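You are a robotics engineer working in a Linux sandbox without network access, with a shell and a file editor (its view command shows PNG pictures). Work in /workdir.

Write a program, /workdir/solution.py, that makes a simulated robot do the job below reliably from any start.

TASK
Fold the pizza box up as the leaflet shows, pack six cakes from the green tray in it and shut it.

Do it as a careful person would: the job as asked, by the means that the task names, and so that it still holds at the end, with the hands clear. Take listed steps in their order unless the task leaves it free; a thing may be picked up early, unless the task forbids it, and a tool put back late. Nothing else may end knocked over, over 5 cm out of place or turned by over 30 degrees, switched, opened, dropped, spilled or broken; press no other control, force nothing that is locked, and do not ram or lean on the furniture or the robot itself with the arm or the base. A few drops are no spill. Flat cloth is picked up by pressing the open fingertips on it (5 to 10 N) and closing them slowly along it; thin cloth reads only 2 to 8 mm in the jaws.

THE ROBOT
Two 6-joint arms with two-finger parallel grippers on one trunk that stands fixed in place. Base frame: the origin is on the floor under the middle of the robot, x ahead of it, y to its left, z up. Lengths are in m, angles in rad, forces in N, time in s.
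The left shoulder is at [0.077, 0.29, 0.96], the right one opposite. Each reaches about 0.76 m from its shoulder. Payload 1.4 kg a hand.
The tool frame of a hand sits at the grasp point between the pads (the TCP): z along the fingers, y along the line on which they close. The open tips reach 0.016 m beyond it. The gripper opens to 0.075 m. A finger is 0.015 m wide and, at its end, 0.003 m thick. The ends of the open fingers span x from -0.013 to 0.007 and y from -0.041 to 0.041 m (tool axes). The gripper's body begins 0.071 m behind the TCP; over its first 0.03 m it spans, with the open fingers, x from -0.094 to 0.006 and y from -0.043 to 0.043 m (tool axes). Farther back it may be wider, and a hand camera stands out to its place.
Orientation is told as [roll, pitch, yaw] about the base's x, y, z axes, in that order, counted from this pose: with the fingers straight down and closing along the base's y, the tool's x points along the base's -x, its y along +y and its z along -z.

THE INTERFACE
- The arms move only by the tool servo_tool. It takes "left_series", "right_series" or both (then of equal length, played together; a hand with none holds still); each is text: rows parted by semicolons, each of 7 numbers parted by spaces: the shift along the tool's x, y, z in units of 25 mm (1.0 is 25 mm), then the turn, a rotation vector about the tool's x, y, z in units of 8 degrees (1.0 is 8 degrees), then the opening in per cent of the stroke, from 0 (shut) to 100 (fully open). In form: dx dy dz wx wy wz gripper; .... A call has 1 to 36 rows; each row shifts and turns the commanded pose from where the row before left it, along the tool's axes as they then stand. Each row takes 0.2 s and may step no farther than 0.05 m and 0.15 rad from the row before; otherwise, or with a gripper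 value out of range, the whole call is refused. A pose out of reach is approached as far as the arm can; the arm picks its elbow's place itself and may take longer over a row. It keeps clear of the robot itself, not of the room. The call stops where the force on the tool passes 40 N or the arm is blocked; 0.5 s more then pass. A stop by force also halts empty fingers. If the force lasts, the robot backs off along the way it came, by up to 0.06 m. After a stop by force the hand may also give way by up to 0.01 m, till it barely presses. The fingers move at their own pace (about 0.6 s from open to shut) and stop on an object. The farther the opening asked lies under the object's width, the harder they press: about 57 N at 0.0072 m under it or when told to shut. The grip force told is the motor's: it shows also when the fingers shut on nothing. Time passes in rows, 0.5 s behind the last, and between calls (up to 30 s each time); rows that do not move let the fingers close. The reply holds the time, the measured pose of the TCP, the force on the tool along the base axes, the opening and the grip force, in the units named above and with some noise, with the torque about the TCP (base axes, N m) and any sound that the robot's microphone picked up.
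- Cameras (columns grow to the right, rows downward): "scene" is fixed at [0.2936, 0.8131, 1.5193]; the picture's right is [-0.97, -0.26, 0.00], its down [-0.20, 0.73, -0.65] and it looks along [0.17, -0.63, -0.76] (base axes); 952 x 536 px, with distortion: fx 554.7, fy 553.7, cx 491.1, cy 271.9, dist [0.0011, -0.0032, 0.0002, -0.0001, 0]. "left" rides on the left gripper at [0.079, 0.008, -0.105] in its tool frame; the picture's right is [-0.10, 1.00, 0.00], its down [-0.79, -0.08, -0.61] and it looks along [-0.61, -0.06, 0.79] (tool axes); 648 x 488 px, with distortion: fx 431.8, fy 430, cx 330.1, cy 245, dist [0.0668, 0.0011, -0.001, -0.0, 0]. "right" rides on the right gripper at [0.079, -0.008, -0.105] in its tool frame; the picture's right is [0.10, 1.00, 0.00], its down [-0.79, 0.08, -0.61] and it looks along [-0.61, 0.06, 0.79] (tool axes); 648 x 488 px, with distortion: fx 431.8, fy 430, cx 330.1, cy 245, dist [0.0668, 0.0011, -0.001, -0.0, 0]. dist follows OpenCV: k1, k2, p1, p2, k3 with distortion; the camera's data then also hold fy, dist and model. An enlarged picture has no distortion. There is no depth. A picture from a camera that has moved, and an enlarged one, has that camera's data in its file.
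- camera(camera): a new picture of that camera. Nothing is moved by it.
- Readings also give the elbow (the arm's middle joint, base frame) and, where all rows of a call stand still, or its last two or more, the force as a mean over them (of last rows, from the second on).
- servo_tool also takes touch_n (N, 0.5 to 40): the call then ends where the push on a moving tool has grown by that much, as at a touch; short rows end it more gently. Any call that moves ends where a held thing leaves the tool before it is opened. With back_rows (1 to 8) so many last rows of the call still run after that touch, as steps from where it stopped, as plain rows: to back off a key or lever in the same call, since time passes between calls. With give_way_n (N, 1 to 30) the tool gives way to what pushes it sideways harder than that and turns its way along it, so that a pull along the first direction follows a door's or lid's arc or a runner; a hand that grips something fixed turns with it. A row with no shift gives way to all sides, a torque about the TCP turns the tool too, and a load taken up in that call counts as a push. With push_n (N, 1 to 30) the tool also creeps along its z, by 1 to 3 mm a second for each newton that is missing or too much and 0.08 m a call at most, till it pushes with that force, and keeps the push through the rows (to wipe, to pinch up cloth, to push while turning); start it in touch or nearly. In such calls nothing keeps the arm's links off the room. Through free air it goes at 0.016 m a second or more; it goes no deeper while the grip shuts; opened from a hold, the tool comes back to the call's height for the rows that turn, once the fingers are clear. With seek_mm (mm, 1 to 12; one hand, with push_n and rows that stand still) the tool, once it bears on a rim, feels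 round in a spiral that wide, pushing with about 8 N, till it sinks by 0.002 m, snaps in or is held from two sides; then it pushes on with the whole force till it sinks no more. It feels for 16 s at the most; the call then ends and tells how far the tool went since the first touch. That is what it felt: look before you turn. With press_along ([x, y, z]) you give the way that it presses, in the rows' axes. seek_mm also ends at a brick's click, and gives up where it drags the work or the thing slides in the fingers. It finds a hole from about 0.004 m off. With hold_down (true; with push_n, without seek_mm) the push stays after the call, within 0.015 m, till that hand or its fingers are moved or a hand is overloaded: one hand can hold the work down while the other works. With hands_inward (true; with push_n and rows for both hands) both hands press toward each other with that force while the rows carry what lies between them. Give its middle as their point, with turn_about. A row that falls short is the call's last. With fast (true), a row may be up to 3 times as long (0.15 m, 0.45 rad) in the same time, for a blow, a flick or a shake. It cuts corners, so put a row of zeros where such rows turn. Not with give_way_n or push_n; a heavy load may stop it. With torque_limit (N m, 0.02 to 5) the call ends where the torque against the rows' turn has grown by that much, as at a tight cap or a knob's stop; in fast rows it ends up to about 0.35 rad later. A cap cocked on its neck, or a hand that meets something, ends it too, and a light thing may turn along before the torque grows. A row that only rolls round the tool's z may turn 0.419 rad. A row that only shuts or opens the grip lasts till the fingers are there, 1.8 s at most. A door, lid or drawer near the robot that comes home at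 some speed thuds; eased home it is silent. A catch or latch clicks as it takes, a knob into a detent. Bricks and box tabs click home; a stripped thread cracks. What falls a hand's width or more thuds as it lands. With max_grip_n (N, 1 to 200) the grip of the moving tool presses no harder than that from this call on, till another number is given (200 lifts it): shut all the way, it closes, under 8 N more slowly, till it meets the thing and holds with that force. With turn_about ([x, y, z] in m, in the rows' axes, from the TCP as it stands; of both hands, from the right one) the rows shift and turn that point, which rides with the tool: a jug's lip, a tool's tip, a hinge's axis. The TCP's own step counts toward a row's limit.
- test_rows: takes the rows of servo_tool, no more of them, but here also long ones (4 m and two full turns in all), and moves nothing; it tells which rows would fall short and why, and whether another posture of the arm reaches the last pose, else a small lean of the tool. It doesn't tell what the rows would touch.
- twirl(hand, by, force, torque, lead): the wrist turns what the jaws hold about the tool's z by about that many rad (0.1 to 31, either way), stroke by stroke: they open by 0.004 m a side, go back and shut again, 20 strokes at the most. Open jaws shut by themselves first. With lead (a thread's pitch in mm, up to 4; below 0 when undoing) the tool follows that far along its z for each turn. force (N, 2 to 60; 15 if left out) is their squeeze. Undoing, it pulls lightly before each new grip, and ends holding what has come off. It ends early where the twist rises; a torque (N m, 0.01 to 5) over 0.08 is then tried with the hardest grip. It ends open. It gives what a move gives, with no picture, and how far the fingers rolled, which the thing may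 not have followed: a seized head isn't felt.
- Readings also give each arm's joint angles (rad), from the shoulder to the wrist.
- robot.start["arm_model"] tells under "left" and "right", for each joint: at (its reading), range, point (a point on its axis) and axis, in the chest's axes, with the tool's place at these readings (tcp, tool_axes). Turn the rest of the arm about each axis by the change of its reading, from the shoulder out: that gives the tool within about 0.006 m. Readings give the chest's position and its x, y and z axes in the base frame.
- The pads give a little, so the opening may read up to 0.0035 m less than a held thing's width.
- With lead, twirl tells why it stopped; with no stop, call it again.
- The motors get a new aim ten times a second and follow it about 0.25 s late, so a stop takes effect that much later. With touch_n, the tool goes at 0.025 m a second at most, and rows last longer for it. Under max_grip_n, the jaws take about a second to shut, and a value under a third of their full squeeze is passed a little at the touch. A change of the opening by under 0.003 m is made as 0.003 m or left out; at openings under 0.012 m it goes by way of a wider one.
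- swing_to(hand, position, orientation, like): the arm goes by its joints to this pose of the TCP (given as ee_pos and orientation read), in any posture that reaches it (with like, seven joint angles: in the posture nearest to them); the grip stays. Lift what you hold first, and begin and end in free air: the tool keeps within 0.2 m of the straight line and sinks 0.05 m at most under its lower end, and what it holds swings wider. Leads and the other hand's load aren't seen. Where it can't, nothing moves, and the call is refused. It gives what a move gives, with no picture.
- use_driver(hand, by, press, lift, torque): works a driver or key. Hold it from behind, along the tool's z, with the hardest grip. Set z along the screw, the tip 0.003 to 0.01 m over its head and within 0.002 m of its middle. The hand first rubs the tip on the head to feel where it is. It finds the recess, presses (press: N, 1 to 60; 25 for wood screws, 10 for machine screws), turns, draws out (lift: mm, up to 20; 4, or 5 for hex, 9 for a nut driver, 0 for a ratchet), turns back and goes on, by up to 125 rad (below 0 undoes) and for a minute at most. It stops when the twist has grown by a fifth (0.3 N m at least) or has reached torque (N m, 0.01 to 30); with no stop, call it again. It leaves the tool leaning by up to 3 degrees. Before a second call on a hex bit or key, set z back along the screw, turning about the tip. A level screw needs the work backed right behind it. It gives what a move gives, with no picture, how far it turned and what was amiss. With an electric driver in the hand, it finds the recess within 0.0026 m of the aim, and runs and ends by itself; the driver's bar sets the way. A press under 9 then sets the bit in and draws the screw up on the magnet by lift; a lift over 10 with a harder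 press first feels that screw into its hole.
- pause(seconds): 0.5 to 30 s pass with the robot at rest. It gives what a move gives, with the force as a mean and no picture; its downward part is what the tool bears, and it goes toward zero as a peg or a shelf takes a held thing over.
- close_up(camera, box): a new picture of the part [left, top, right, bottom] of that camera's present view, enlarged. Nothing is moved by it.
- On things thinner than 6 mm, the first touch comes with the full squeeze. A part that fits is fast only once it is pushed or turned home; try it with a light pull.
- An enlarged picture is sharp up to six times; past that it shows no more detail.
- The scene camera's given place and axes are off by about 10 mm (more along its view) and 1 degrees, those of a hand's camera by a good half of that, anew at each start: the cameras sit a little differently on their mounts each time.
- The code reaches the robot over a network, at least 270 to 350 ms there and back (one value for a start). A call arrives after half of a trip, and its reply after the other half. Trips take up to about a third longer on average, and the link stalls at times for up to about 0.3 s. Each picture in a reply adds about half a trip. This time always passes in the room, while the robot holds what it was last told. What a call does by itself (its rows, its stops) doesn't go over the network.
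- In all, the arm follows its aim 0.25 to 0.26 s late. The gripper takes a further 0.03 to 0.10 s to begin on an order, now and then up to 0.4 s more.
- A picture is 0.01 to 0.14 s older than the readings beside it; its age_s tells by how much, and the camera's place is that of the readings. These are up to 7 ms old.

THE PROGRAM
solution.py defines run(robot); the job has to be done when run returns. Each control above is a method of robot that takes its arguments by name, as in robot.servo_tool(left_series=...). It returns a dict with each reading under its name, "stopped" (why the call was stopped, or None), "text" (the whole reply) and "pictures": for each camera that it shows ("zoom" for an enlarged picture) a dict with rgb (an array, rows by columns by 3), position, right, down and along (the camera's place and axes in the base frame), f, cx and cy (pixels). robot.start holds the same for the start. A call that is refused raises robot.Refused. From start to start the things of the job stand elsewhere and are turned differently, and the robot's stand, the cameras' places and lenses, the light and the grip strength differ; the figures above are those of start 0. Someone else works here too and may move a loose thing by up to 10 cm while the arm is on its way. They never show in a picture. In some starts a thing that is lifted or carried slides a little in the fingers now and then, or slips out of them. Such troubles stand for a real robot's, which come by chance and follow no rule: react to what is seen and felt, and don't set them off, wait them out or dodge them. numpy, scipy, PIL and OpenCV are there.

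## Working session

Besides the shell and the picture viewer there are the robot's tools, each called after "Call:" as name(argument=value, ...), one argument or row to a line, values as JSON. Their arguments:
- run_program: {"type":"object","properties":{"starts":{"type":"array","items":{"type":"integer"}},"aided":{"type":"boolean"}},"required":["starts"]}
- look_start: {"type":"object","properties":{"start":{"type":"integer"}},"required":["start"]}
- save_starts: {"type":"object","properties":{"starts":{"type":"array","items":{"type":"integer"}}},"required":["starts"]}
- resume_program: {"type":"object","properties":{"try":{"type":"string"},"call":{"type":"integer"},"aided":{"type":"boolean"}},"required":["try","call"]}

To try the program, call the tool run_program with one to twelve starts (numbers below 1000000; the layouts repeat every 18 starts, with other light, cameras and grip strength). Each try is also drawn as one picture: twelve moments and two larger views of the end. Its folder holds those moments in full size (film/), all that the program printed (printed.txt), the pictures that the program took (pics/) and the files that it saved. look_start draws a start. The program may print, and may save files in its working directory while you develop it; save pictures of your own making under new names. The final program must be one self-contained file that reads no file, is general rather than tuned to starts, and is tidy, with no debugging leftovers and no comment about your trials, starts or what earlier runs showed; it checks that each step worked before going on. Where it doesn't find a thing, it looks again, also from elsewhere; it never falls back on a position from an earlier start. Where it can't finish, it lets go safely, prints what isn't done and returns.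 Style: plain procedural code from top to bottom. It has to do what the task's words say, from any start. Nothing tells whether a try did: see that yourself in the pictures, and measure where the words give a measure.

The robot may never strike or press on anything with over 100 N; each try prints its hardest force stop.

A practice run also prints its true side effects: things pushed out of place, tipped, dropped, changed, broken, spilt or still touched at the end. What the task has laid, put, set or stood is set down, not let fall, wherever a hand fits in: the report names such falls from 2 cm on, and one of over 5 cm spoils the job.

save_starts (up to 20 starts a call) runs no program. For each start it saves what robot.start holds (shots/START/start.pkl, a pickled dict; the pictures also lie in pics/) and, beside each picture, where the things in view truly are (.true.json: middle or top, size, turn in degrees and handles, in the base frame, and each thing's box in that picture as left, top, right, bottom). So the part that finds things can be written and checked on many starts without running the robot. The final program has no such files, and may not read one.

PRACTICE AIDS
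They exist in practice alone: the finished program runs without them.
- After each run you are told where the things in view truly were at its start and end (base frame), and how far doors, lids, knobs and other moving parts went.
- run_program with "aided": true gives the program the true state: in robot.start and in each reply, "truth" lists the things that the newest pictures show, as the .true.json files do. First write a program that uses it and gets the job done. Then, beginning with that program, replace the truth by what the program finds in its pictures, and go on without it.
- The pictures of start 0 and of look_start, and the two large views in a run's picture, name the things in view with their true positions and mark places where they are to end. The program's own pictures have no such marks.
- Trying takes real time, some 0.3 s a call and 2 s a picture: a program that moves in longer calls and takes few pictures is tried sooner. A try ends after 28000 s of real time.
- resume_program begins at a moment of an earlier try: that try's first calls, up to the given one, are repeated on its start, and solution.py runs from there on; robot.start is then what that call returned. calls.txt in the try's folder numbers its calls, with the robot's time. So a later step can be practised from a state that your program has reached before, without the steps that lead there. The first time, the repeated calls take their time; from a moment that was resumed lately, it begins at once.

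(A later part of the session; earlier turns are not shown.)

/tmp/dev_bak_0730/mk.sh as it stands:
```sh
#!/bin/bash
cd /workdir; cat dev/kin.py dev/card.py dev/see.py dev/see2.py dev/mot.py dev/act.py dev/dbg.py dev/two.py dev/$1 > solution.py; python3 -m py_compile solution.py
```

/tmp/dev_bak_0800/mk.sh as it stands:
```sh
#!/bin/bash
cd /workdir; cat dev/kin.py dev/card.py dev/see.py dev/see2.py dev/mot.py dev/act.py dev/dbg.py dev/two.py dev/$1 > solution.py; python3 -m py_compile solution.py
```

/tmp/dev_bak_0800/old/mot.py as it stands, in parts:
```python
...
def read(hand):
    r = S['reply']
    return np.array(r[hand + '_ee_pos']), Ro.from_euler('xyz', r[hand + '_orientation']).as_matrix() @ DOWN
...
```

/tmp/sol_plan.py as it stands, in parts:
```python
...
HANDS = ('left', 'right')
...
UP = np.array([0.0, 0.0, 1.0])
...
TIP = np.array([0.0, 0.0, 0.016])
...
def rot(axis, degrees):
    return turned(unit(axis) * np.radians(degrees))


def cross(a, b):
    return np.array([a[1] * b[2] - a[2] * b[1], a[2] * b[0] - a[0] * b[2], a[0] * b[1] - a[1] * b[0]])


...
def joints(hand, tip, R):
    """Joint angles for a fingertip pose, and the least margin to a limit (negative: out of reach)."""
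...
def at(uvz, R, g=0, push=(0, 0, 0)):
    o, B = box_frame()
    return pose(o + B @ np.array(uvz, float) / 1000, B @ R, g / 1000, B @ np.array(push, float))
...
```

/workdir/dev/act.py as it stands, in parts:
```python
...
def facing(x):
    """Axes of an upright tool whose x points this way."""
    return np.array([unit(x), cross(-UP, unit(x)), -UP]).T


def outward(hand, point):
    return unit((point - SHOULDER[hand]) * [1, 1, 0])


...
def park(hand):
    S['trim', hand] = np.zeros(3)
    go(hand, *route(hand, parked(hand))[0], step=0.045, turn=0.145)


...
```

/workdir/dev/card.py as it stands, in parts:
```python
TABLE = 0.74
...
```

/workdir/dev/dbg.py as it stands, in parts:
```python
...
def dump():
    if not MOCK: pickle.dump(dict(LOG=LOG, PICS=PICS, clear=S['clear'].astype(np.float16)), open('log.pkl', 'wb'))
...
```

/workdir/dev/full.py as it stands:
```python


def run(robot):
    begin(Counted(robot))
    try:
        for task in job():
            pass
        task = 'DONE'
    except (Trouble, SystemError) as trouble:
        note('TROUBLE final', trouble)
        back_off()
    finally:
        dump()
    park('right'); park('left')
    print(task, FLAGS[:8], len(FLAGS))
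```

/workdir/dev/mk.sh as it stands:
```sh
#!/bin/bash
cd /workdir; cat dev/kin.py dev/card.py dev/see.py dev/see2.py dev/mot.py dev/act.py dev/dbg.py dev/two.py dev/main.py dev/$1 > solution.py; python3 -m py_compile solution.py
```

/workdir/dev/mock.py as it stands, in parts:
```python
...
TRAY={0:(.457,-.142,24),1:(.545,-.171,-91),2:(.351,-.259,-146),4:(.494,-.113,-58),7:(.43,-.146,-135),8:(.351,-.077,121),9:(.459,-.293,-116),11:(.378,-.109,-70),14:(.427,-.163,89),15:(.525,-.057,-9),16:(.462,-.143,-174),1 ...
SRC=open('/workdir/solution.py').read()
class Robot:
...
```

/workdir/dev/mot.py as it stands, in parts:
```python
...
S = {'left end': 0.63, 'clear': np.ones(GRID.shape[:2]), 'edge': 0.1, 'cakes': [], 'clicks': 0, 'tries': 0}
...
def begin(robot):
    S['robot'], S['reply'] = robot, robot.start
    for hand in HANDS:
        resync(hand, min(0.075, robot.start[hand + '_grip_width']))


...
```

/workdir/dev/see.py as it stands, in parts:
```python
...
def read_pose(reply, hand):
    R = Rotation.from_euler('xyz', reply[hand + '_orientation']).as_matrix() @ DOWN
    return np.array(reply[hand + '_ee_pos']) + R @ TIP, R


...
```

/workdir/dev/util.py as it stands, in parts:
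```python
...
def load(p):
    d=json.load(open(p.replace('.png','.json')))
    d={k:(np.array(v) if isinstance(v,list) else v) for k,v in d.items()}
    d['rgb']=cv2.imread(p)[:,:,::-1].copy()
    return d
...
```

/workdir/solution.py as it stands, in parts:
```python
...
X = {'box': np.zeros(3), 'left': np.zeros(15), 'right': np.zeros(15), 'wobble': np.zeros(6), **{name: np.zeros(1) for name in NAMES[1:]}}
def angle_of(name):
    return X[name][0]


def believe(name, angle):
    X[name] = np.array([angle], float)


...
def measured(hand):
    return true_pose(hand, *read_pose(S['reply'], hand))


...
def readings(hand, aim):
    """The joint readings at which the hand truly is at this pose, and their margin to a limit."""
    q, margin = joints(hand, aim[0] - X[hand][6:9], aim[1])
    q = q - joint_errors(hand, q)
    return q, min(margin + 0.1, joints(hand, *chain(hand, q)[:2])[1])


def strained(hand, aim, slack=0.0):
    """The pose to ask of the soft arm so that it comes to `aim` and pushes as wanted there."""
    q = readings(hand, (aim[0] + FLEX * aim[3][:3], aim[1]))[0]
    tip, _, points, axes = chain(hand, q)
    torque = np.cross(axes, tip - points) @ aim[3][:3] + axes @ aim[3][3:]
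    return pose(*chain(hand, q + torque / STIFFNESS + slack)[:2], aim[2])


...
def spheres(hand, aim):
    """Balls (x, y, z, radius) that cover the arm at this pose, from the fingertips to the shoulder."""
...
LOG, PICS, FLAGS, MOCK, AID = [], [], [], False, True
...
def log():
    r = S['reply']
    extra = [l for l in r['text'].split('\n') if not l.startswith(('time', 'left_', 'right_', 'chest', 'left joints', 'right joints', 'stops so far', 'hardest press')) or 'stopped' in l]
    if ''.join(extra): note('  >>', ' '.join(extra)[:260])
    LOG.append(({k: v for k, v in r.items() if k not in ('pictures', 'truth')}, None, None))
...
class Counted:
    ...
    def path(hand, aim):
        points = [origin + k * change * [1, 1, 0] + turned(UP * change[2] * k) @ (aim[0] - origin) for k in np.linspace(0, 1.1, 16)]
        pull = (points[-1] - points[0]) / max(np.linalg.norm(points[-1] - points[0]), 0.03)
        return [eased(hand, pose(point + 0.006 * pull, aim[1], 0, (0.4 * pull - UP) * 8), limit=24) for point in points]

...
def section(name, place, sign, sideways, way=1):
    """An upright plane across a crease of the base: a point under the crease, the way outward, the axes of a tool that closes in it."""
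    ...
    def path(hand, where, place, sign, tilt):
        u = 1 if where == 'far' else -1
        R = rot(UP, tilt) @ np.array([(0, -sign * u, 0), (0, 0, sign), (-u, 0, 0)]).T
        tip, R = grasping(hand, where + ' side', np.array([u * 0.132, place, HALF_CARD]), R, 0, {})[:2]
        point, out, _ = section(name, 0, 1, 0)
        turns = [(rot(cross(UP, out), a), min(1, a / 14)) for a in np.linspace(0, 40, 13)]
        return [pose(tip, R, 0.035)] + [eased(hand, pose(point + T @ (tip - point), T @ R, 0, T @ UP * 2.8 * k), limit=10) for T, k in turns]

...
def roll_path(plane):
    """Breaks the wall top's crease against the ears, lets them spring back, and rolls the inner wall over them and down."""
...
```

```bash
cd /workdir; cut -c1-170 runs/074_start13/dbg.txt | head -50; echo; cut -c1-170 runs/074_start3/dbg.txt | sed -n '/=== rolling over the front wall try 0/,/=== rolling over the front wall try 2/p'; grep -c . runs/074_start3/dbg.txt; grep 'AGAIN\|OVERR\|TROUB\|>>' runs/074_start3/dbg.txt | cut -c1-120 | head -12
```

```text
calibrated left 8 1.0 [  0.  -7.   6. -17. -23.  10.   0.   0.   4.  -1.  -4.  -9.   6.   2.   9.]
calibrated right 7 0.98 [ -5.   9.   0.  39. -26. -58.   7.   1.   3.   2.   1.  10.  -7.  -1. -12.]
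bearings box [351. 136. -16.] edge 0.182 gauge [-3. -3. -0.]
  cakes 3 of 5 [(0, -2), (0, -3), (0, -2)] in []
  cakes 5 of 5 [(1, -2), (0, -2), (1, -2), (1, -2), (0, -2)] in []
  cakes 6 of 6 [(1, -2), (0, -2), (1, -3), (1, -2), (2, -3), (1, -2)] in []
=== bring [395. 220.  15.] 0.210 -> 0.000 try 0 t=85 call 39 real 80 cpu 11
plan left [0.0] m0.72 | hold [ 20 -20] lean0 m0.26 apart64 card21 F-18
  look 0.96 [126, 91] err [ 2.1  0.8 -0.5] [0.3 0.8 0.9] [ 0.1 -0.5  2.1]
dragged to [395. 220.  15.] t=110 box 373,209,-4/0  | [-82 222   5] d[27  9  2] r[ 1 -5 -1] F[ 5 -3 11] g0 | [38 95  0] d[-10  -6  -3] r[-2  1  1] F[ 0 -4 11] g0
locate () [0.28 0.27 0.9 ]
  seen [373. 212.  -3.] err [ 3.   2.3 -0.2] 
=== bring [395. 220.  15.] 0.070 -> 0.000 try 0 t=127 call 56 real 119 cpu 16
plan left [0.0] m0.75 | hold [-40 -20] lean15 m0.37 apart51 card17 F-13
  look 0.88 [106, 122] err [ 1.8  0.6 -0.1] [ 0.2 -0.4  0.6] [1.7 0.5 0.8]
dragged to [395. 220.  15.] t=154 box 374,211,-2/0  | [-42 158   3] d[31 11  0] r[ 2 -6 -1] F[ 4  4 10] g0 | [-20 -21   1] d[-20  -1  -2] r[-1  3  2] F[-5 -2  6] g0
locate () [0.29 0.25 0.91]
  seen [373. 210.  -2.] err [ 4.5  1.4 -0.5] 
=== bring [395. 220.  15.] 0.068 -> 0.000 try 0 t=174 call 74 real 169 cpu 21
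plan left [0.0] m0.75 | hold [-40 -20] lean15 m0.38 apart54 card17 F-13
  look 0.89 [107, 121] err [ 2.6  0.2 -0.2] [ 0.5 -0.9  0.6] [1.9 0.6 0.5]
dragged to [395. 220.  15.] t=201 box 372,211,-2/0  | [-41 160   3] d[29 10  0] r[ 2 -5 -1] F[ 5  3 10] g0 | [-22 -18   0] d[-22   0  -3] r[-1  3  2] F[-4  1  6] g0
locate () [0.27 0.26 0.9 ]
  seen [373. 210.  -2.] err [4.2 2.1 0.1] 
=== folding the near side try 0 t=222 call 92 real 213 cpu 26
plan left [-0.015, 1.0, 0.0, -1.0] m0.31 | hold [-119  -60] lean15 m0.37 apart68 card22 F-18
  look 0.82 [92, 92] err [2.1 0.9 0.4] [1.  0.8 1. ] [ 2.6  0.1 -1.5]
  >> right hand out of reach, approached as far as the arm can: row 2 (row 2: the arm would meet the robot's body; short by 0.011 m and 0.0 rad)
  >> right hand out of reach, approached as far as the arm can: row 1 (row 1: the arm would meet the robot's body; short by 0.024 m and 0.052 rad)
  >> right hand out of reach, approached as far as the arm can: row 1 (row 1: the arm would meet the robot's body; short by 0.017 m and 0.017 rad)
  >> right hand out of reach, approached as far as the arm can: row 1 (row 1: the arm would meet the robot's body; short by 0.05 m and 0.087 rad)
table [268   1] F[-3  7] t=246 
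edge [254   0] F[6 3] t=248 
carried [176 124] F[ 2 -1] t=254 box 323,220,-5/0 
broken r216
locate ('near side',) [0.4  0.42 0.93]
  seen [324. 218.  -6.] err [ 4.1  1.  -0.5] NS 1/0
=== folding the near side try 1 t=271 call 111 real 253 cpu 31
AGAIN folding the near side
plan left [-0.015, 1.0, 0.0, -1.0] m0.40 | hold [-119  -35] lean31 m0.82 apart61 card22 F-13
  >> right hand out of reach, approached as far as the arm can: row 21 (row 21: the arm would meet the robot's body; short by 0.006 m and 0.017 rad)
  look 0.94 [100, 95] err [ 2.7  0.5 -0.4] [ 0.8 -0.6  1.6] [ 3.2 -1.1 -0.4]
  >> right hand out of reach, approached as far as the arm can: row 1 (row 1: the arm would meet the robot's body; short by 0.009 m and 0.0 rad)
  >> right hand out of reach, approached as far as the arm can: row 1 (row 1: the arm would meet the robot's body; short by 0.044 m and 0.035 rad)
  >> right hand out of reach, approached as far as the arm can: row 1 (row 1: the arm would meet the robot's body; short by 0.017 m and 0.017 rad)
  >> right hand out of reach, approached as far as the arm can: row 1 (row 1: the arm would meet the robot's body; short by 0.05 m and 0.105 rad)
table [270   3] F[0 8] t=302 
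edge [254   0] F[5 4] t=305 
carried [175 124] F[1 0] t=310 box 276,232,-9/0 
broken r215

=== rolling over the front wall try 0 t=638 call 249 real 536 cpu 41
plan right [-0.03, 1.0, 36.0] m0.24 | hold [ 0 40] lean30 m0.82 apart72 card15 F-18
  look 0.93 [252, 202] err [ 1.8  1.6 -1.1] [ 1.2 -1.  -2. ] [0.4 2.3 0.8]
roll 30 [ 36 101] F[ 4 -2] t=659 FW=71 NFE=86 NS=83
roll 30 [-16 117] F[1 1] t=661 NFE=83 FW=44
roll 30 [-35 102] F[4 0] t=663 
roll 30 [-43  78] F[1 0] t=664 
roll 30 [-34  45] F[3 0] t=666 
roll 30 [ 8 97] F[-3  0] t=668 
roll 30 [-25  77] F[5 0] t=669 
roll 36 [-24  43] F[ 3 -1] t=671 
roll 54 [-17  22] F[-5  0] t=673 FW=34
roll 54 [-12   9] F[-4  0] t=675 FW=13
roll 42 [-9  5] F[0 2] t=677 FW=7
roll 27 [-5  4] F[-2  1] t=678 FW=2
roll 15 [-4  6] F[-3  0] t=680 FW=8
shut 3.7 [-1  7] F[-3 -2] t=682 NFE=88 FW=16
plan right [] m0.50 | hold [ 70 -77] lean30 m0.41 apart47 card21 F-18
slipped clicks 0 t=696 box 405,225,12/0 NFE=83
slipped clicks 0 t=700 
slipped clicks 0 t=704 
slipped clicks 0 t=708 
locate ('front wall',) [0.68 0.69]
  seen [397. 218.  12.] err [-0.9 -3.2 -0.2] FW 85/16 WT 90/1 IW 90/1 NS 87/82 FFE 90/79 NFE 90/83 FBE 0/-9 NBE 0/-14
OVERRIDE front wall
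=== rolling over the front wall try 1 t=728 call 290 real 609 cpu 48
AGAIN rolling over the front wall
plan right [-0.03, 1.0, 36.0] m0.29 | hold [ 0 40] lean30 m0.83 apart72 card15 F-18
  look 0.66 [205, 202] err [-0.7 -0.7 -0.3] [-0.3 -1.  -3.4] [-0.4  1.7  0.7]
roll 30 [63 88] F[ 2 -1] t=751 box 405,226,12/0 FW=54 FS=79
roll 30 [-16 115] F[2 0] t=752 FW=27
roll 30 [-36 104] F[1 1] t=754 box 405,225,12/0 
roll 30 [-41  76] F[5 0] t=756 
roll 30 [-34  44] F[ 4 -1] t=757 
roll 30 [ 9 97] F[-2  0] t=759 
roll 30 [-24  77] F[3 0] t=761 
roll 37 [-24  43] F[5 0] t=762 
roll 55 [-16  23] F[1 0] t=764 
roll 55 [-12   6] F[-4  0] t=766 FW=9
roll 42 [-9  5] F[0 2] t=768 FW=6
roll 27 [-7  5] F[0 3] t=770 FW=5
roll 15 [-5  7] F[-3  0] t=771 FW=9
shut 3.7 [-3  7] F[-3 -1] t=774 box 406,225,12/0 NFE=88 FW=16 NS=81
plan right [] m0.53 | hold [ 70 -77] lean30 m0.42 apart46 card21 F-18
slipped clicks 0 t=788 box 406,224,13/0 NFE=83
slipped clicks 0 t=792 
slipped clicks 0 t=795 
slipped clicks 0 t=799 
locate ('front wall',) [0.63 0.7 ]
  seen [396. 214.  12.] err [-3.  -5.5 -0.5] FW 91/16 WT 90/1 IW 90/1 NS 87/80 FFE 90/79 NFE 90/83 FBE 0/-9 NBE 0/-14
OVERRIDE front wall
=== rolling over the front wall try 2 t=819 call 331 real 684 cpu 55
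287
OVERRIDE front wall
AGAIN rolling over the front wall
OVERRIDE front wall
AGAIN rolling over the front wall
  >> stopped in row 7 (right hand): the held thing left the tool; the commanded pose is now the measured one
OVERRIDE front wall
AGAIN rolling over the front wall
  >> heard: click, click
OVERRIDE look
TROUBLE the front wall is not in the fingers
OVERRIDE box True
TROUBLE the front wall is not in the fingers
```

```bash
cd /workdir; cp -r dev /tmp/dev_bak_0820; cat > dev/e36.py <<'E'


def run(robot):
    begin(robot)
    park('right'); park('left')
    rng = np.random.default_rng(0); out = []
    while len(out) < 420:
        hand = HANDS[len(out) % 2]
        y = rng.uniform(-0.05, 0.42) if hand == 'left' else rng.uniform(-0.3, 0.25)
        point = np.array([0.4, y, TABLE + rng.choice([0.0, 0.03, 0.1, 0.15])]); o = outward(hand, point - [0.1, 0, 0])
        R = rot(cross(o, UP), rng.uniform(-20, 45)) @ rot(o, rng.uniform(-45, 45)) @ rot(UP, rng.uniform(-100, 100)) @ facing(-o)
        tips = [point - [0.006 * k, 0, 0] for k in range(35)]
        m = [joints(hand, t, R)[1] for t in tips]
        if min(m[:22]) < 0.05: continue
        a, A = read_pose(S['reply'], hand); rows = []
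        for t in [point + UP * 0.1] + tips:
            shift = A.T @ (t - R @ TIP - a + A @ TIP); turn = Rotation.from_matrix(A.T @ R).as_rotvec()
            rows.append(' '.join('%.5f' % x for x in [*shift / 0.025, *np.degrees(turn) / 8, 50])); a, A = t, R
        try: r = robot.test_rows(**{hand + '_series': ';'.join(rows)})
        except robot.Refused as e: out.append((hand, tips, R, 'REFUSED ' + str(e))); continue
        out.append((hand, tips, R, r['text']))
    pickle.dump(out, open('probe.pkl', 'wb'))
    print(out[0][3][:300])
E
sh dev/mk.sh e36.py; cut -c1-170 runs/074_start6/dbg.txt | grep '^roll'; cut -c1-170 runs/074_start3/dbg.txt | sed -n '/=== rolling over the front wall try 3/,/=== folding the far back/p' | head -50
```

```text
roll 30 [39 86] F[2 1] t=714 WT=3 FW=70 NFE=86
roll 30 [ 0 91] F[4 0] t=716 IW=4 WT=5 NFE=90 FW=90
roll 30 [-14  88] F[4 4] t=717 IW=12 WT=14 NFE=108 FW=92 FS=81
roll 30 [-30  75] F[6 3] t=719 WT=44
roll 30 [-36  64] F[5 7] t=720 IW=14 WT=61
roll 30 [10 84] F[-1 -1] t=722 IW=3 WT=37 NFE=86 FW=72 FS=82
roll 30 [-16  71] F[3 2] t=724 IW=5 WT=46 NFE=96 FW=91
roll 37 [-23  64] F[5 8] t=725 WT=58 IW=11 NFE=100
roll 55 [-23  57] F[-1 12] t=727 IW=34 FS=84
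roll 54 [-22  54] F[-1 14] t=729 WT=60 IW=37
roll 42 [-25   4] F[2 4] t=731 NFE=90 FW=89 IW=62 WT=97 NS=90 FS=90 FFE=90
roll 28 [-22   4] F[-1  6] t=732 box 379,221,16/0 IW=68 WT=93
roll 15 [-7  5] F[-2  1] t=736 box 380,221,16/0 IW=107 WT=70 NS=88 FS=88
=== rolling over the front wall try 3 t=917 call 373 real 766 cpu 62
AGAIN rolling over the front wall
plan right [-0.03, 1.0, 36.0] m0.35 | hold [ 0 20] lean33 m0.98 apart70 card13 F-18
  look 0.60 [151, 199] err [-2.6 -1.3 -0.5] [-1.  -0.9 -1. ] [-1.1  1.8 -0.4]
roll 30 [74 74] F[4 2] t=940 FW=47 FS=69
roll 30 [ -4 102] F[3 1] t=941 IW=5 WT=6 NFE=90 FW=90
roll 30 [-22  98] F[4 2] t=943 IW=11 WT=13 NFE=110 FW=93
roll 30 [-37  88] F[5 3] t=945 IW=14 WT=29 NFE=123 FW=95 NS=79 FS=71
roll 30 [-49  69] F[3 5] t=946 WT=55 NFE=115 FS=78 FFE=115
roll 30 [ 9 90] F[-2  0] t=948 IW=3 WT=32 NFE=85 FW=71
roll 30 [-24  83] F[3 3] t=950 IW=6 WT=39 NFE=94 FW=89
roll 36 [-23  71] F[3 7] t=951 IW=11 WT=42 NFE=99 FW=92 FS=79
roll 55 [-25  59] F[ 1 10] t=953 WT=35 IW=51 NFE=97
roll 54 [-26  56] F[ 0 11] t=955 WT=39 IW=53 NS=81 FS=81
roll 41 [-26  53] F[ 6 17] t=957 WT=42 IW=56 FFE=97
roll 27 [-26  46] F[ 2 12] t=959 WT=43 NFE=95 IW=71 NS=84 FS=83 FFE=94
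roll 17 [-16  45] F[ 3 14] t=960 WT=38 NFE=92 IW=97 FFE=92
shut 12.0 [-11  45] F[ 2 14] t=962 WT=36 IW=113 FW=90 NS=86 FS=86
plan right [] m0.58 | hold [ 70 -77] lean33 m0.69 apart46 card20 F-18
slipped clicks 0 t=976 box 412,223,15/0 NFE=90 FFE=90 WT=64 IW=100 FW=89 FS=88 NS=88
slipped clicks 0 t=980 box 411,222,15/0 IW=95 WT=75
slipped clicks 0 t=984 box 411,221,16/0 IW=106 WT=70
  >> heard: click, click
slipped clicks 2 t=993 IW=98 WT=81
locate ('front wall',) [0.89]
  seen [412. 215.  16.] err [ 8.3 -1.4 -0.4] FW 88/90 WT 90/81 IW 90/98 FS 84/89 FBE 0/-9 NBE 0/-14
=== folding the near back ear try 0 t=1008 call 413 real 872 cpu 68
  look 0.83 [182] err [10.2  0.3 -0.3] [-0.7  0.8  3.5]
taken (0.06, -1, 40) t=1026 box 410,224,16/0 IW=100 | [ 62 -77  28] d[2 1 1] r[0 0 0] F[0 1 2] g9
moved to [440. 116.  15.] t=1030 box 432,127,16/0  | [ 59 -72  25] d[-1  6 -2] r[0 0 1] F[0 2 7] g9
plan left [12.0, 156.0, 0.0, 12.0] m0.04 | hold [ 60 -78] lean40 m0.51 apart29 card-6 F-8
locate () [0.82]
  seen [430. 123.  16.] err [ 4.8  1.1 -0.4] WT 90/80 IW 90/101 FS 84/89 FBE 0/-9 NBE 0/-14
  look 0.66 [117] err [4.4 1.8 0.5] [-0.1  0.5 -0.8]
grip t=1044 box 431,126,17/0 NBE=12 | [-98 115  26] d[-3  2  0] r[1 1 0] F[-1 -1  0] g2
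peak t=1049 box 431,126,16/0 NBE=156 | [-90  42  26] d[-2 -4  0] r[0 1 0] F[ 2 -2  1] g2 | [ 65 -83  25] d[-1  6 -2] r[0 0 1] F[2 2 7] g9
locate ('near back ear',) [0.89]
  seen [429. 124.  17.] err [5.1 2.9 0. ] WT 90/78 IW 90/101 FS 84/89 FBE 0/-9 NBE 94/93
=== folding the far back ear try 0 t=1090 call 443 real 975 cpu 72
```

Call:
run_program(
  starts=[13],
)

```text
start 13: the program ran to its end; ended at 160 s after 422 calls; force stops 0; side effects: none; picture: runs/075_start13/film.png
truly, at the start (base frame, m): pizza box middle [0.354, 0.139, 0.741], turned -16.0 degrees; cake middle [0.415, -0.194, 0.758], turned 158.0 degrees; pizza box inside top [0.355, 0.141, 0.743], turned -16.0 degrees; cake middle [0.312, -0.238, 0.758], turned 158.0 degrees; cake middle [0.358, -0.34, 0.758], turned 158.0 degrees; cake middle [0.387, -0.267, 0.758], turned 158.0 degrees; cake middle [0.284, -0.31, 0.758], turned 158.0 degrees; cake middle [0.341, -0.165, 0.758], turned 158.0 degrees; pizza box wall top middle [0.316, 0.008, 0.741], turned to -0.0 degrees (shut 90.0, open 0.0); pizza box front wall middle [0.324, 0.036, 0.741], turned to -0.0 degrees (shut 90.0, open 0.0); pizza box inner wall middle [0.308, -0.019, 0.741], turned to -0.0 degrees (shut 90.0, open 0.0); green tray middle [0.35, -0.252, 0.747], turned 158.0 degrees; pizza box left front ear middle [0.202, 0.072, 0.741], turned to -0.0 degrees (shut 90.0, open 0.0); pizza box left side middle [0.232, 0.175, 0.741], turned to 0.0 degrees (shut 90.0, open 0.0); pizza box right front ear middle [0.446, 0.0, 0.741], turned to -0.0 degrees (shut 90.0, open 0.0); pizza box right side middle [0.476, 0.104, 0.741], turned to 0.0 degrees (shut 90.0, open 0.0)
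truly, at the end (base frame, m): pizza box middle [0.354, 0.139, 0.741], turned -16.0 degrees; cake middle [0.415, -0.194, 0.758], turned 158.0 degrees; pizza box inside top [0.355, 0.141, 0.743], turned -16.0 degrees; cake middle [0.312, -0.238, 0.758], turned 158.0 degrees; cake middle [0.358, -0.34, 0.758], turned 158.0 degrees; cake middle [0.387, -0.267, 0.758], turned 158.0 degrees; cake middle [0.284, -0.31, 0.758], turned 158.0 degrees; cake middle [0.341, -0.165, 0.758], turned 158.0 degrees; green tray middle [0.35, -0.252, 0.747], turned 158.0 degrees; pizza box left lid wing middle [0.302, 0.376, 0.741], turned to 0.0 degrees (shut 90.0, open 0.0); pizza box lid flap middle [0.44, 0.434, 0.741], turned to 0.0 degrees (shut 90.0, open 0.0); pizza box left back ear middle [0.262, 0.277, 0.741], turned to 0.0 degrees (shut 90.0, open 0.0); pizza box lid middle [0.413, 0.34, 0.741], turned to 0.0 degrees (shut 90.0, open 0.0); pizza box back wall middle [0.384, 0.242, 0.741], turned to -0.0 degrees (shut 90.0, open 0.0); pizza box left side middle [0.232, 0.175, 0.741], turned to 0.0 degrees (shut 90.0, open 0.0); pizza box right lid wing middle [0.526, 0.311, 0.741], turned to 0.0 degrees (shut 90.0, open 0.0)
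truly, parts that move: pizza box wall top turns from 90 (shut) to 0 (open) degrees: -0 at the start, -0 to -0 on the way, -0 at the end; pizza box front wall turns from 90 (shut) to 0 (open) degrees: -0 at the start, -0 to -0 on the way, -0 at the end; pizza box inner wall turns from 90 (shut) to 0 (open) degrees: -0 at the start, -0 to -0 on the way, -0 at the end; pizza box left front ear turns from 90 (shut) to 0 (open) degrees: -0 at the start, -0 to -0 on the way, -0 at the end; pizza box left side turns from 90 (shut) to 0 (open) degrees: 0 at the start, 0 to 0 on the way, 0 at the end; pizza box right front ear turns from 90 (shut) to 0 (open) degrees: -0 at the start, -0 to -0 on the way, -0 at the end; pizza box right side turns from 90 (shut) to 0 (open) degrees: 0 at the start, 0 to 0 on the way, 0 at the end; pizza box left lid wing turns from 90 (shut) to 0 (open) degrees: 0 at the start, 0 to 0 on the way, 0 at the end
left hand would fall short: row 24, 25, 26, 27, 28, 29, 30, 31, 32, 33, 34, 35, 36 (row 24: the arm would meet the robot's body; short by 0.006 m and 0.0 rad; no clear posture reaches the last pose from here; it does with the tool turned by [-0.279, 0.419, 0.14] rad about the base axes)
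```

```bash
cd /workdir; cat > /tmp/body.py <<'E'
import pickle,re,numpy as np,collections
exec(open('/workdir/solution.py').read())
D=pickle.load(open('/workdir/runs/075_start13/probe.pkl','rb'))
print(collections.Counter(re.sub(r'[-\d.]+','',t.split('(')[1].split(';')[0]) if '(' in t else t[:50] for *_,t in D))
hit=[];free=[]
for hand,tips,R,t in D:
    m=re.search(r'\(row (\d+): ([^;]*)',t)
    if m and 'body' in m[2]:
        k=int(m[1])-2
        if k>=1: hit.append((hand,tips[k],R)); free.append((hand,tips[k-1],R))
        else: print('first',hand,np.round(tips[0],2),k)
    elif m:
        k=int(m[1])-2
        if k>=1: free.append((hand,tips[k-1],R))
    else: free.append((hand,tips[-1],R))
def dist(B): return np.hypot(np.maximum(B[:,0]-.16,0),np.maximum(abs(B[:,2]-.865)-.025,0))-B[:,3]
H=[spheres(h,(t,R,.0375)) for h,t,R in hit]; F=[spheres(h,(t,R,.0375)) for h,t,R in free]
pickle.dump((hit,free,H,F),open('/tmp/body.pkl','wb'))
res=collections.defaultdict(list)
for B in H:
    d=dist(B)[:-6]; res[int(d.argmin())].append(round(d.min()*1000))
for k in sorted(res): print(k,len(res[k]),sorted(res[k]))
print(np.percentile([dist(B)[:-6].min()*1000 for B in F],[0,1,5,25,50]))
E
python3 /tmp/body.py
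```

```text
Counter({"row : the arm would meet the robot's body": 264, 'every row is in reach': 98, 'row : joint  at its end ': 54, "row : the arm can't take that pose from this posture": 3, 'row : the arm would meet the other arm': 1})
0 3 [13, 14, 39]
1 2 [14, 54]
2 3 [5, 13, 19]
3 1 [-4]
4 11 [-8, -4, -1, 0, 0, 3, 4, 5, 7, 9, 10]
5 9 [-9, -5, -5, 0, 1, 2, 10, 21, 22]
6 2 [-9, 0]
7 1 [-8]
10 16 [-16, -11, -8, 2, 3, 4, 6, 6, 6, 8, 8, 10, 11, 11, 13, 24]
11 29 [-16, -15, -12, -11, -7, -7, -7, -6, -5, -4, -3, -1, 0, 0, 1, 3, 3, 4, 6, 6, 6, 9, 9, 10, 10, 11, 12, 14, 24]
12 11 [-1, 1, 1, 2, 3, 4, 8, 12, 13, 13, 14]
13 18 [-7, -6, -6, -5, -4, -2, -1, 0, 0, 0, 2, 4, 4, 5, 5, 5, 6, 10]
18 2 [-18, -16]
19 14 [-27, -19, -14, -12, -11, -11, -10, -9, -8, -7, -6, -3, 3, 24]
20 133 [-24, -24, -24, -24, -24, -24, -24, -24, -24, -24, -24, -24, -24, -24, -24, -24, -24, -24, -24, -24, -24, -24, -24, -24, -24, -24, -24, -22, -22, -22, -21, -21, -21, -21, -21, -20, -20, -20, -18, -18, -18, -17, -17, -16, -16, -15, -15, -14, -14, -14, -13, -13, -13, -12, -12, -12, -12, -11, -11, -10, -10, -10, -10, -9, -7, -7, -6, -5, -5, -5, -5, -5, -5, -4, -4, -4, -4, -3, -3, -3, -3, -3, -3, -3, -3, -1, -1, -1, -1, 0, 0, 0, 0, 1, 2, 2, 3, 3, 4, 6, 6, 9, 9, 9, 10, 10, 10, 13, 13, 14, 14, 15, 15, 16, 17, 18, 18, 23, 24, 24, 26, 26, 26, 26, 27, 29, 31, 32, 35, 41, 43, 62, 74]
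21 1 [-7]
23 8 [-13, -9, -9, -4, -1, 1, 11, 46]
[-24.         -24.         -24.          -6.75610375   2.93562812]
```

```bash
cd /workdir; cat > /tmp/body2.py <<'E'
import pickle,numpy as np,collections
from scipy.optimize import least_squares
np.set_printoptions(suppress=True,linewidth=200,precision=3)
hit,free,H,F=pickle.load(open('/tmp/body.pkl','rb')); H=np.array(H); F=np.array(F)
hit_mid=H.copy()
def sd(P,x,z0,z1):
    a=P[...,0]-x; b=abs(P[...,2]-(z0+z1)/2)-(z1-z0)/2
    return np.hypot(np.maximum(a,0),np.maximum(b,0))+np.minimum(np.maximum(a,b),0)
G=np.array([0,0,1,1,2,2,3,3,4,4,5,5,6,6,7,7,7,7,8,8,9,10,11,12,12]+[13]*6+[14]*6)
def d(B,p,two):
    r=B[...,3]+p[6:][G]
    D=sd(B,*p[:3])
    if two: D=np.minimum(D,sd(B,*p[3:6]))
    return (D-r)[:,:-6]
for two in (0,1):
  for z0,z1 in (.84,.89),(.87,.9),(.8,.9):
    p0=np.array([.16,z0,z1,.14,.5,.85]+[0]*15)
    def res(p):
        return np.r_[(d(H,p,two).min(1)+.003)/.004,np.minimum(d(F,p,two).min(1),0)/.004,p[6:]/.004,(p-p0)[:6]/.1]
    s=least_squares(res,p0,loss='soft_l1'); p=s.x
    e=d(H,p,two).min(1)*1000
    print(two,round(s.cost),p[:6],np.round(p[6:]*1000),np.percentile(e,[0,5,25,50,75,95,100]),np.percentile(d(F,p,two).min(1)*1000,[0,1,5]))
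k=d(H,p,two).argmin(1)
for i in np.argsort(-e)[:14]: print(hit[i][0],hit[i][1],round(e[i]),k[i],H[i,k[i]],'cam',H[i,20,:3])
E
python3 /tmp/body2.py
```

```text
0 412 [0.173 0.794 0.862 0.14  0.5   0.85 ] [ 12.   0.   8.   0.  13. -10. -17. -15. -14. -18. -13.  -5.  -2.   0.   0.] [-21.872  -9.842  -5.125  -1.968   2.332  35.405  79.551] [-34.131  -8.398  -4.927]
0 412 [0.174 0.793 0.864 0.14  0.5   0.85 ] [ 10.  -1.   6.   1.  11. -12. -19. -17. -16. -20. -15.  -8.  -4.   0.   0.] [-21.89   -9.787  -5.063  -2.038   2.333  35.151  79.257] [-33.059  -8.359  -4.929]
0 412 [0.173 0.794 0.862 0.14  0.5   0.85 ] [ 12.  -0.   7.  -0.  13. -10. -17. -16. -14. -19. -14.  -6.  -2.   0.   0.] [-21.384  -9.834  -5.115  -1.977   2.335  35.346  79.476] [-33.714  -8.387  -4.926]
1 412 [0.173 0.795 0.862 0.133 0.5   0.849] [ 12.  -0.   7.   0.  13. -10. -17. -16. -14. -19. -17.  -6.  -2.   0.   0.] [-19.888  -9.857  -5.112  -2.027   2.332  35.247  79.373] [-32.384  -8.334  -4.963]
1 428 [ 0.172  0.794  0.861  0.223  0.5   -0.742] [ 13.   1.   8.   0.  14.  -9. -16. -15. -13. -18. -12.  -5.  -1.   0.   0.] [-22.201  -9.943  -5.101  -1.969   2.327  35.473  79.669] [-34.39   -8.423  -4.902]
1 427 [ 0.173  0.794  0.862  0.146  0.5   -0.716] [ 12.  -0.   8.  -0.  13. -10. -17. -15. -14. -19. -14.  -6.  -2.   0.   0.] [-21.491  -9.859  -5.093  -2.056   2.321  35.37   79.527] [-33.853  -8.388  -4.899]
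left [0.268 0.284 0.89 ] 80 1 [0.266 0.307 0.89  0.006] cam [0.138 0.297 0.976]
left [0.244 0.271 0.89 ] 61 0 [0.244 0.249 0.896 0.006] cam [0.122 0.277 0.988]
right [ 0.244 -0.218  0.89 ] 56 1 [ 0.234 -0.203  0.903  0.006] cam [ 0.137 -0.312  0.955]
left [0.244 0.367 0.84 ] 51 1 [0.242 0.385 0.854 0.006] cam [0.138 0.309 0.94 ]
right [ 0.238 -0.255  0.84 ] 49 0 [ 0.24  -0.277  0.843  0.006] cam [ 0.135 -0.271  0.957]
left [0.238 0.356 0.89 ] 47 0 [0.233 0.334 0.889 0.006] cam [0.093 0.366 0.949]
left [0.226 0.148 0.89 ] 47 0 [0.218 0.137 0.909 0.006] cam [0.128 0.26  0.938]
left [0.25  0.385 0.89 ] 45 1 [0.231 0.397 0.887 0.006] cam [0.146 0.281 0.943]
left [0.232 0.173 0.89 ] 42 0 [0.218 0.162 0.903 0.006] cam [0.135 0.29  0.929]
left [0.244 0.212 0.84 ] 42 5 [0.234 0.265 0.884 0.016] cam [0.12  0.245 0.93 ]
right [ 0.226 -0.226  0.89 ] 41 1 [ 0.219 -0.206  0.898  0.006] cam [ 0.122 -0.278  0.994]
right [ 0.25  -0.255  0.84 ] 37 10 [ 0.217 -0.352  0.864  0.018] cam [ 0.127 -0.313  0.918]
left [0.238 0.259 0.84 ] 36 5 [0.232 0.322 0.869 0.016] cam [0.135 0.311 0.945]
right [ 0.25 -0.25  0.89] 36 5 [ 0.196 -0.214  0.916  0.016] cam [ 0.127 -0.3    0.973]
```

```bash
cd /workdir; cat > /tmp/body2.py <<'E'
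import pickle,numpy as np,collections
from scipy.optimize import least_squares
np.set_printoptions(suppress=True,linewidth=200,precision=3)
hit,free,H,F=pickle.load(open('/tmp/body.pkl','rb')); H=np.array(H); F=np.array(F)
def sd(P,x,z0,z1):
    a=P[...,0]-x; b=abs(P[...,2]-(z0+z1)/2)-(z1-z0)/2
    return np.hypot(np.maximum(a,0),np.maximum(b,0))+np.minimum(np.maximum(a,b),0)
G=np.array([0,0,1,1,2,2,3,3,4,4,5,5,6,6,7,7,7,7,8,8,9,10,11,12,12]+[13]*6+[14]*6)
def d(B,p):
    r=B[...,3]+p[8:][G]
    D=np.minimum(sd(B,*p[:3]),sd(B,p[3],.3,p[4]))
    M=np.sqrt((B[...,0]-p[5])**2+(abs(B[...,1])-.3)**2+np.maximum(B[...,2]-p[6],0)**2)-p[7]
    return (np.minimum(D,M+9*(B[...,2]<.86))-r)[:,:-6]
out=[]
for z0,z1,x2,z2 in (.84,.89,.17,.8),(.82,.87,.1,.8),(.8,.87,.18,.77),(.85,.87,.16,.83):
    p0=np.array([.16,z0,z1,x2,z2,.06,.97,.055]+[0]*15)
    def res(p):
        return np.r_[(d(H,p).min(1)+.003)/.004,np.minimum(d(F,p).min(1),0)/.004,p[8:]/.002,(p-p0)[:8]/.1]
    s=least_squares(res,p0,loss='soft_l1'); p=s.x
    e=d(H,p).min(1)*1000; out.append((s.cost,p))
    print(round(s.cost),p[:8],np.round(p[8:]*1000),np.percentile(e,[0,5,25,50,75,95,100]),np.percentile(d(F,p).min(1)*1000,[0,1,5]))
p=min(out,key=lambda o:o[0])[1]; p[8:]=0;e=d(H,p).min(1)*1000
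k=d(H,p).argmin(1)
for g in sorted(set(G[k])): print(g,np.round(np.sort(e[G[k]==g]))[::max(1,(G[k]==g).sum()//14)],(G[k]==g).sum())
for i in np.argsort(-e)[:6]: print(hit[i][0],hit[i][1],round(e[i]),k[i],H[i,k[i]],'cam',H[i,20,:3])
E
python3 /tmp/body2.py
```

```text
227 [0.164 0.831 0.851 0.165 0.801 0.06  0.961 0.064] [  0.  17.  16.   0.   1.  -1.  -0.   0.  -2. -10. -10.  -0.  -1.   0.   0.] [-23.159 -10.475  -4.905  -2.      1.612   7.892  16.769] [-17.159 -11.55   -5.829]
227 [0.164 0.792 0.848 0.1   0.8   0.06  0.959 0.064] [ 0. 18. 19.  0. -0. -4. -1. -0.  0. -9. -0.  0. -1.  0.  0.] [-33.108 -10.21   -5.478  -1.736   1.415   9.007  16.455] [-40.76  -11.604  -4.587]
215 [0.164 0.806 0.848 0.162 0.778 0.06  0.959 0.064] [15. 17. 18. -0. 23. -4. -6. -2. -1. -9. -2.  0. -1.  0.  0.] [-19.801 -10.164  -4.851  -2.194   1.155   6.455  14.492] [-31.676 -12.867  -4.602]
227 [0.164 0.831 0.851 0.165 0.802 0.059 0.961 0.064] [ -0.  17.  16.   0.   1.  -2.  -0.  -0.  -2. -10.  -9.   0.  -1.   0.   0.] [-23.132 -10.438  -4.953  -1.999   1.637   7.949  16.55 ] [-17.132 -11.537  -5.907]
0 [10. 11. 11. 12. 12. 12. 13. 14. 14. 15. 16.] 11
1 [ 8.  9. 11. 11. 13. 13. 14. 14. 14. 15. 15. 15. 15. 15. 16. 18. 21.] 17
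2 [ 8.  8. 12. 12. 14. 14. 16. 19. 21.] 9
3 [16. 20.] 2
4 [20.] 1
5 [-15.  -8.  -6.  -4.  -3.  -2.  -2.  -1.   1.   1.   2.   3.   4.   5.   6.  10.  12.  14.] 53
6 [-18. -15.  -9.  -8.  -8.  -7.  -4.  -2.  -1.  -0.   2.   3.   3.   7.   8.  10.  12.  21.] 35
8 [-6. -5. -5. -5. -2.  0.] 6
9 [-29. -20. -16. -15. -14. -13. -11. -10.  -8.  -7.  -6.  -5.  -3.   1.   9.] 129
12 [-8.] 1
right [0.25  0.039 0.84 ] 21 5 [0.194 0.069 0.87  0.016] cam [ 0.139 -0.026  0.929]
left [0.214 0.196 0.84 ] 21 3 [0.194 0.227 0.859 0.011] cam [0.095 0.155 0.933]
left [0.232 0.273 0.84 ] 21 13 [0.171 0.377 0.886 0.018] cam [0.187 0.239 0.986]
right [ 0.22  -0.126  0.77 ] 20 7 [ 0.198 -0.142  0.844  0.014] cam [ 0.295 -0.251  0.827]
right [ 0.232 -0.082  0.77 ] 20 9 [ 0.19  -0.069  0.868  0.013] cam [ 0.303 -0.195  0.851]
left [0.22  0.031 0.84 ] 19 4 [ 0.181 -0.013  0.878  0.016] cam [0.116 0.062 0.952]
```

```bash
cd /workdir; sh dev/mk.sh full.py; cat > dev/rl.py <<'E'
"""exec after solution.py: load(run) -> LOG, PICS; at(run, text) restores the state of that stage"""
import pickle,numpy as np
def load(run):
    D=pickle.load(open(f'/workdir/runs/{run}/log.pkl','rb')); S['clear']=D['clear'].astype(np.float32); return D['LOG'],D['PICS']
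def restore(entry):
    St,Xs=copy.deepcopy(entry[-2:]); S.update(St); X.update(Xs)
E
cat > /tmp/t.py <<'E'
exec(open('/workdir/solution.py').read()); exec(open('/workdir/dev/rl.py').read())
for run,how,t0 in ('074_start3',(-.03,1,36),638),('074_start6',(-.03,1,30),693):
    L,P=load(run)
    p=[p for p in P if p[1]['time']>t0][2]; restore(p); print(p[1]['time'],X['right'])
    plane=section('front wall',*how); path=roll_path(plane)
    k=0
    for r,_,_ in L:
        if t0+12<r['time']<t0+30 and 'stage' not in r:
            S['reply']=r; tip,R=measured('right'); q=np.array(r['right_joint angles']); 
            print(round(r['time'],1),np.round(np.array([plane[1],UP,cross(UP,plane[1])])@(tip-plane[0])*1000),np.round(q,3),np.round(r['right_wrist_force']))
    for i in (0,4,8):
        a=path[i]; print('aim',np.round(np.array([plane[1],UP,cross(UP,plane[1])])@(a[0]-plane[0])*1000),np.round(readings('right',a)[0],3),np.round(readings('right',a)[1],2),np.round(joints('right',*strained('right',a)[:2])[0],3),a[3][:3])
E
python3 /tmp/t.py; sed -n '/^ *2[5-6][0-9]/p' runs/074_start3/calls.txt | cut -c1-200 | head -14
```

```text
718.6 [-0.01092234  0.00869206 -0.01937594 -0.02618212 -0.00984213 -0.03217009 -0.01538643 -0.00030489  0.00315971 -0.00273692 -0.00568765  0.00392406 -0.00248938  0.00645901  0.00017867]
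652.7 [109. 127.   6.] [0.763 0.443 0.    1.785 0.258 1.731 0.583] [-1. -1.  0.]
655.6 [109. 127.   7.] [0.763 0.445 0.    1.784 0.258 1.731 0.583] [-1. -0.  0.]
657.5 [112.  62.   2.] [0.77  0.562 0.    1.885 0.059 1.751 0.592] [ 0. -1.  2.]
659.4 [50. 98.  4.] [0.88  0.604 0.    1.656 0.243 1.808 0.681] [-2. -5. -2.]
661.1 [ -3. 113.   1.] [0.958 0.672 0.    1.489 0.319 1.819 0.745] [ 0. -1.  1.]
662.7 [-23.  97.  -8.] [0.99  0.742 0.    1.417 0.356 1.812 0.773] [-3. -5.  0.]
664.4 [-30.  75. -16.] [1.033 0.876 0.    1.213 0.557 1.887 0.775] [-1. -1.  0.]
666.0 [-19.  45. -17.] [1.073 1.114 0.    0.852 0.881 2.047 0.77 ] [-2. -4. -0.]
667.7 [22. 94. -2.] [0.93  0.667 0.    1.553 0.307 1.822 0.721] [2. 4. 0.]
aim [37. 88. -0.] [ 0.914  0.668  1.562  0.33  -0.272  0.716] 0.87 [ 0.914  0.668  1.562  0.33  -0.272  0.716] [-0.  0. -0.]
aim [14. 94. -0.] [ 0.95   0.716  1.451  0.401 -0.292  0.747] 0.73 [ 0.959  0.717  1.444  0.38  -0.271  0.755] [-0.28697579  1.49342621 -0.12617359]
aim [21. 94. -0.] [ 0.94   0.7    1.481  0.385 -0.287  0.738] 0.77 [ 0.958  0.702  1.467  0.344 -0.246  0.753] [-0.55589989  2.89291115 -0.22666986]
762.0 [ 0.00252343 -0.00501888 -0.00246498  0.01610462 -0.02409379 -0.00278072  0.02343295  0.00012402  0.00010228  0.00148028  0.00005292 -0.00313815  0.00889744  0.0042526  -0.00568068]
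707.4 [115. 114.  -4.] [0.777 0.454 0.    1.749 0.384 1.679 0.518] [-1. -2.  0.]
710.2 [115. 114.  -4.] [0.777 0.454 0.    1.749 0.384 1.679 0.518] [-1. -1.  1.]
712.0 [117.  49.  -5.] [0.775 0.571 0.    1.857 0.162 1.679 0.515] [ 0. -0.  1.]
713.9 [53. 84. -0.] [0.894 0.62  0.    1.614 0.353 1.731 0.621] [ 0. -2.  1.]
715.5 [14. 89. -0.] [0.962 0.698 0.    1.463 0.433 1.759 0.682] [-2. -5.  0.]
717.1 [-1. 85. -1.] [0.986 0.744 0.    1.396 0.468 1.77  0.703] [ 2. -4.  4.]
718.9 [-16.  73.  -1.] [1.037 0.874 0.    1.189 0.628 1.862 0.724] [-0. -7.  3.]
720.5 [-21.  65.  -1.] [1.094 1.091 0.    0.805 0.937 2.018 0.731] [-2. -6.  7.]
722.1 [24. 81. -2.] [0.948 0.686 0.    1.513 0.403 1.758 0.668] [ 2.  2. -1.]
aim [37. 88.  0.] [ 0.917  0.644  1.559  0.384 -0.159  0.648] 0.86 [ 0.917  0.644  1.559  0.384 -0.159  0.648] [-0.  0. -0.]
aim [14. 94. -0.] [ 0.956  0.688  1.457  0.448 -0.178  0.683] 0.74 [ 0.965  0.689  1.451  0.428 -0.156  0.69 ] [-0.40850212  1.46485596 -0.12617359]
aim [21. 94.  0.] [ 0.945  0.673  1.484  0.434 -0.173  0.673] 0.77 [ 0.963  0.675  1.472  0.396 -0.131  0.688] [-0.79130816  2.8375678  -0.22666986]
250 646.4 s servo_tool
251 649.9 s servo_tool
252 650.3 s camera
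253 650.8 s camera
254 652.7 s servo_tool
255 655.6 s servo_tool
256 657.5 s servo_tool
257 659.4 s servo_tool
258 661.1 s servo_tool
259 662.7 s servo_tool
260 664.4 s servo_tool
261 666.0 s servo_tool
262 667.7 s servo_tool
263 669.4 s servo_tool
```

```bash
cd /workdir; cat > /tmp/t.py <<'E'
exec(open('/workdir/solution.py').read()); exec(open('/workdir/dev/rl.py').read())
for run,how,t0 in ('074_start3',(-.03,1,36),638),('074_start6',(-.03,1,30),693):
    L,P=load(run)
    ps=[p for p in P if p[1]['time']>t0]; restore(ps[1]); fw=angle_of('front wall'); restore(ps[2]); believe('front wall',fw); print(fw,ps[2][2]['trim','right'])
    plane=section('front wall',*how); path=roll_path(plane); i=0
    for r,_,_ in L:
        if t0+19<r['time']<t0+25 and 'stage' not in r:
            S['reply']=r; tip,R=measured('right'); q=np.array(r['right_joint angles']); a=path[i]; i+=4; A=np.array([plane[1],UP,cross(UP,plane[1])])
            print(round(r['time'],1),np.round(A@(tip-plane[0])*1000),np.round(A@(a[0]-plane[0])*1000),np.round(joints('right',*read_pose(r,'right'))[0],3),np.round(readings('right',a)[0],3),np.round(joints('right',*strained('right',a)[:2])[0],3),np.round(a[3][:3],1))
E
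python3 /tmp/t.py; grep -v '^roll' runs/074_start3/dbg.txt | sed -n '/=== folding the front wall/,/=== rolling/p' | cut -c1-150
```

```text
44.07299849488878 [0. 0. 0.]
657.5 [112.  62.   2.] [113.  55.  -0.] [ 0.769  0.561  1.886  0.06  -0.179  0.591] [ 0.773  0.578  1.875  0.079 -0.192  0.597] [ 0.773  0.578  1.875  0.079 -0.192  0.597] [-0.  0. -0.]
659.4 [50. 98.  4.] [56. 85. -0.] [ 0.881  0.603  1.657  0.243 -0.237  0.682] [ 0.881  0.628  1.645  0.279 -0.254  0.687] [ 0.889  0.625  1.636  0.253 -0.234  0.695] [-0.3  1.4  0.6]
661.1 [ -3. 113.   1.] [21. 94. -0.] [ 0.958  0.672  1.49   0.316 -0.247  0.745] [ 0.94   0.7    1.481  0.385 -0.287  0.738] [ 0.958  0.702  1.467  0.344 -0.246  0.753] [-0.6  2.9 -0.2]
662.7 [-23.  97.  -8.] [ 4. 92. -0.] [ 0.99   0.742  1.416  0.357 -0.241  0.774] [ 0.966  0.747  1.404  0.422 -0.301  0.761] [ 0.993  0.768  1.393  0.383 -0.234  0.781] [-0.9  4.4 -2.8]
43.21115929056742 [0. 0. 0.]
713.9 [53. 84. -0.] [114.  54.   0.] [ 0.893  0.62   1.616  0.353 -0.16   0.621] [ 0.764  0.564  1.851  0.153 -0.081  0.515] [ 0.764  0.564  1.851  0.153 -0.081  0.515] [-0.  0. -0.]
715.5 [14. 89. -0.] [57. 85.  0.] [ 0.961  0.698  1.461  0.437 -0.19   0.683] [ 0.88   0.607  1.637  0.338 -0.14   0.616] [ 0.888  0.603  1.629  0.314 -0.119  0.623] [-0.4  1.4  0.6]
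717.1 [-1. 85. -1.] [21. 94.  0.] [ 0.985  0.742  1.396  0.468 -0.198  0.704] [ 0.945  0.673  1.484  0.434 -0.173  0.673] [ 0.963  0.675  1.472  0.396 -0.131  0.688] [-0.8  2.8 -0.2]
=== folding the front wall try 0 t=544 call 214 real 463 cpu 35
plan left ['far', 0.055, 1.0, 30.0] m0.16 | hold [  0 -99] lean15 m0.31 apart100 card17 F-14
  look 0.85 [90, 176] err [ 4.9 -1.8 -0.6] [1.7 1.2 0.3] [ 2.4 -1.1 -0.3]
grip t=566 box 404,226,11/0 FBE=-2 FFE=79 | [107  55  37] d[2 0 5] r[0 0 0] F[1 2 3] g2
tipped t=570 box 408,208,11/40 FW=40 BW=-2 | [106   0 117] d[ 1 -3  4] r[ 0 -1 -1] F[-4  3 -4] g2
locate ('front wall',) [0.88]
  seen [404. 222.  11.] err [ 5.7 -0.8 -0.8] FW 7/7 FBE 0/-9 NBE 0/-14
=== folding the front wall try 0 t=592 call 232 real 501 cpu 38
plan right [0.0, 1.0, 36.0] m0.24 | hold [15 25] lean30 m0.77 apart61 card15 F-18
  look 0.86 [180, 150] err [ 4.9 -1.3 -1. ] [ 1.6  0.  -0.5] [1.7 0.7 0.8]
table [116   1] F[0 4] t=612 box 405,227,12/0 FW=4 BW=0 FBE=-9
reached 93 F2 [ -7 104] F[ 5 -1] t=619 IW=6 WT=7 FS=81 FW=88 NFE=89 FFE=89
off [88 76] F[-1 -1] t=622 IW=1 WT=1 FW=44 NFE=83 FFE=79
locate ('front wall',) [0.9]
  seen [400. 223.  11.] err [ 1.6  0.2 -0.7] FW 44/44 FBE 0/-9 NBE 0/-14
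=== rolling over the front wall try 0 t=638 call 249 real 536 cpu 41
```

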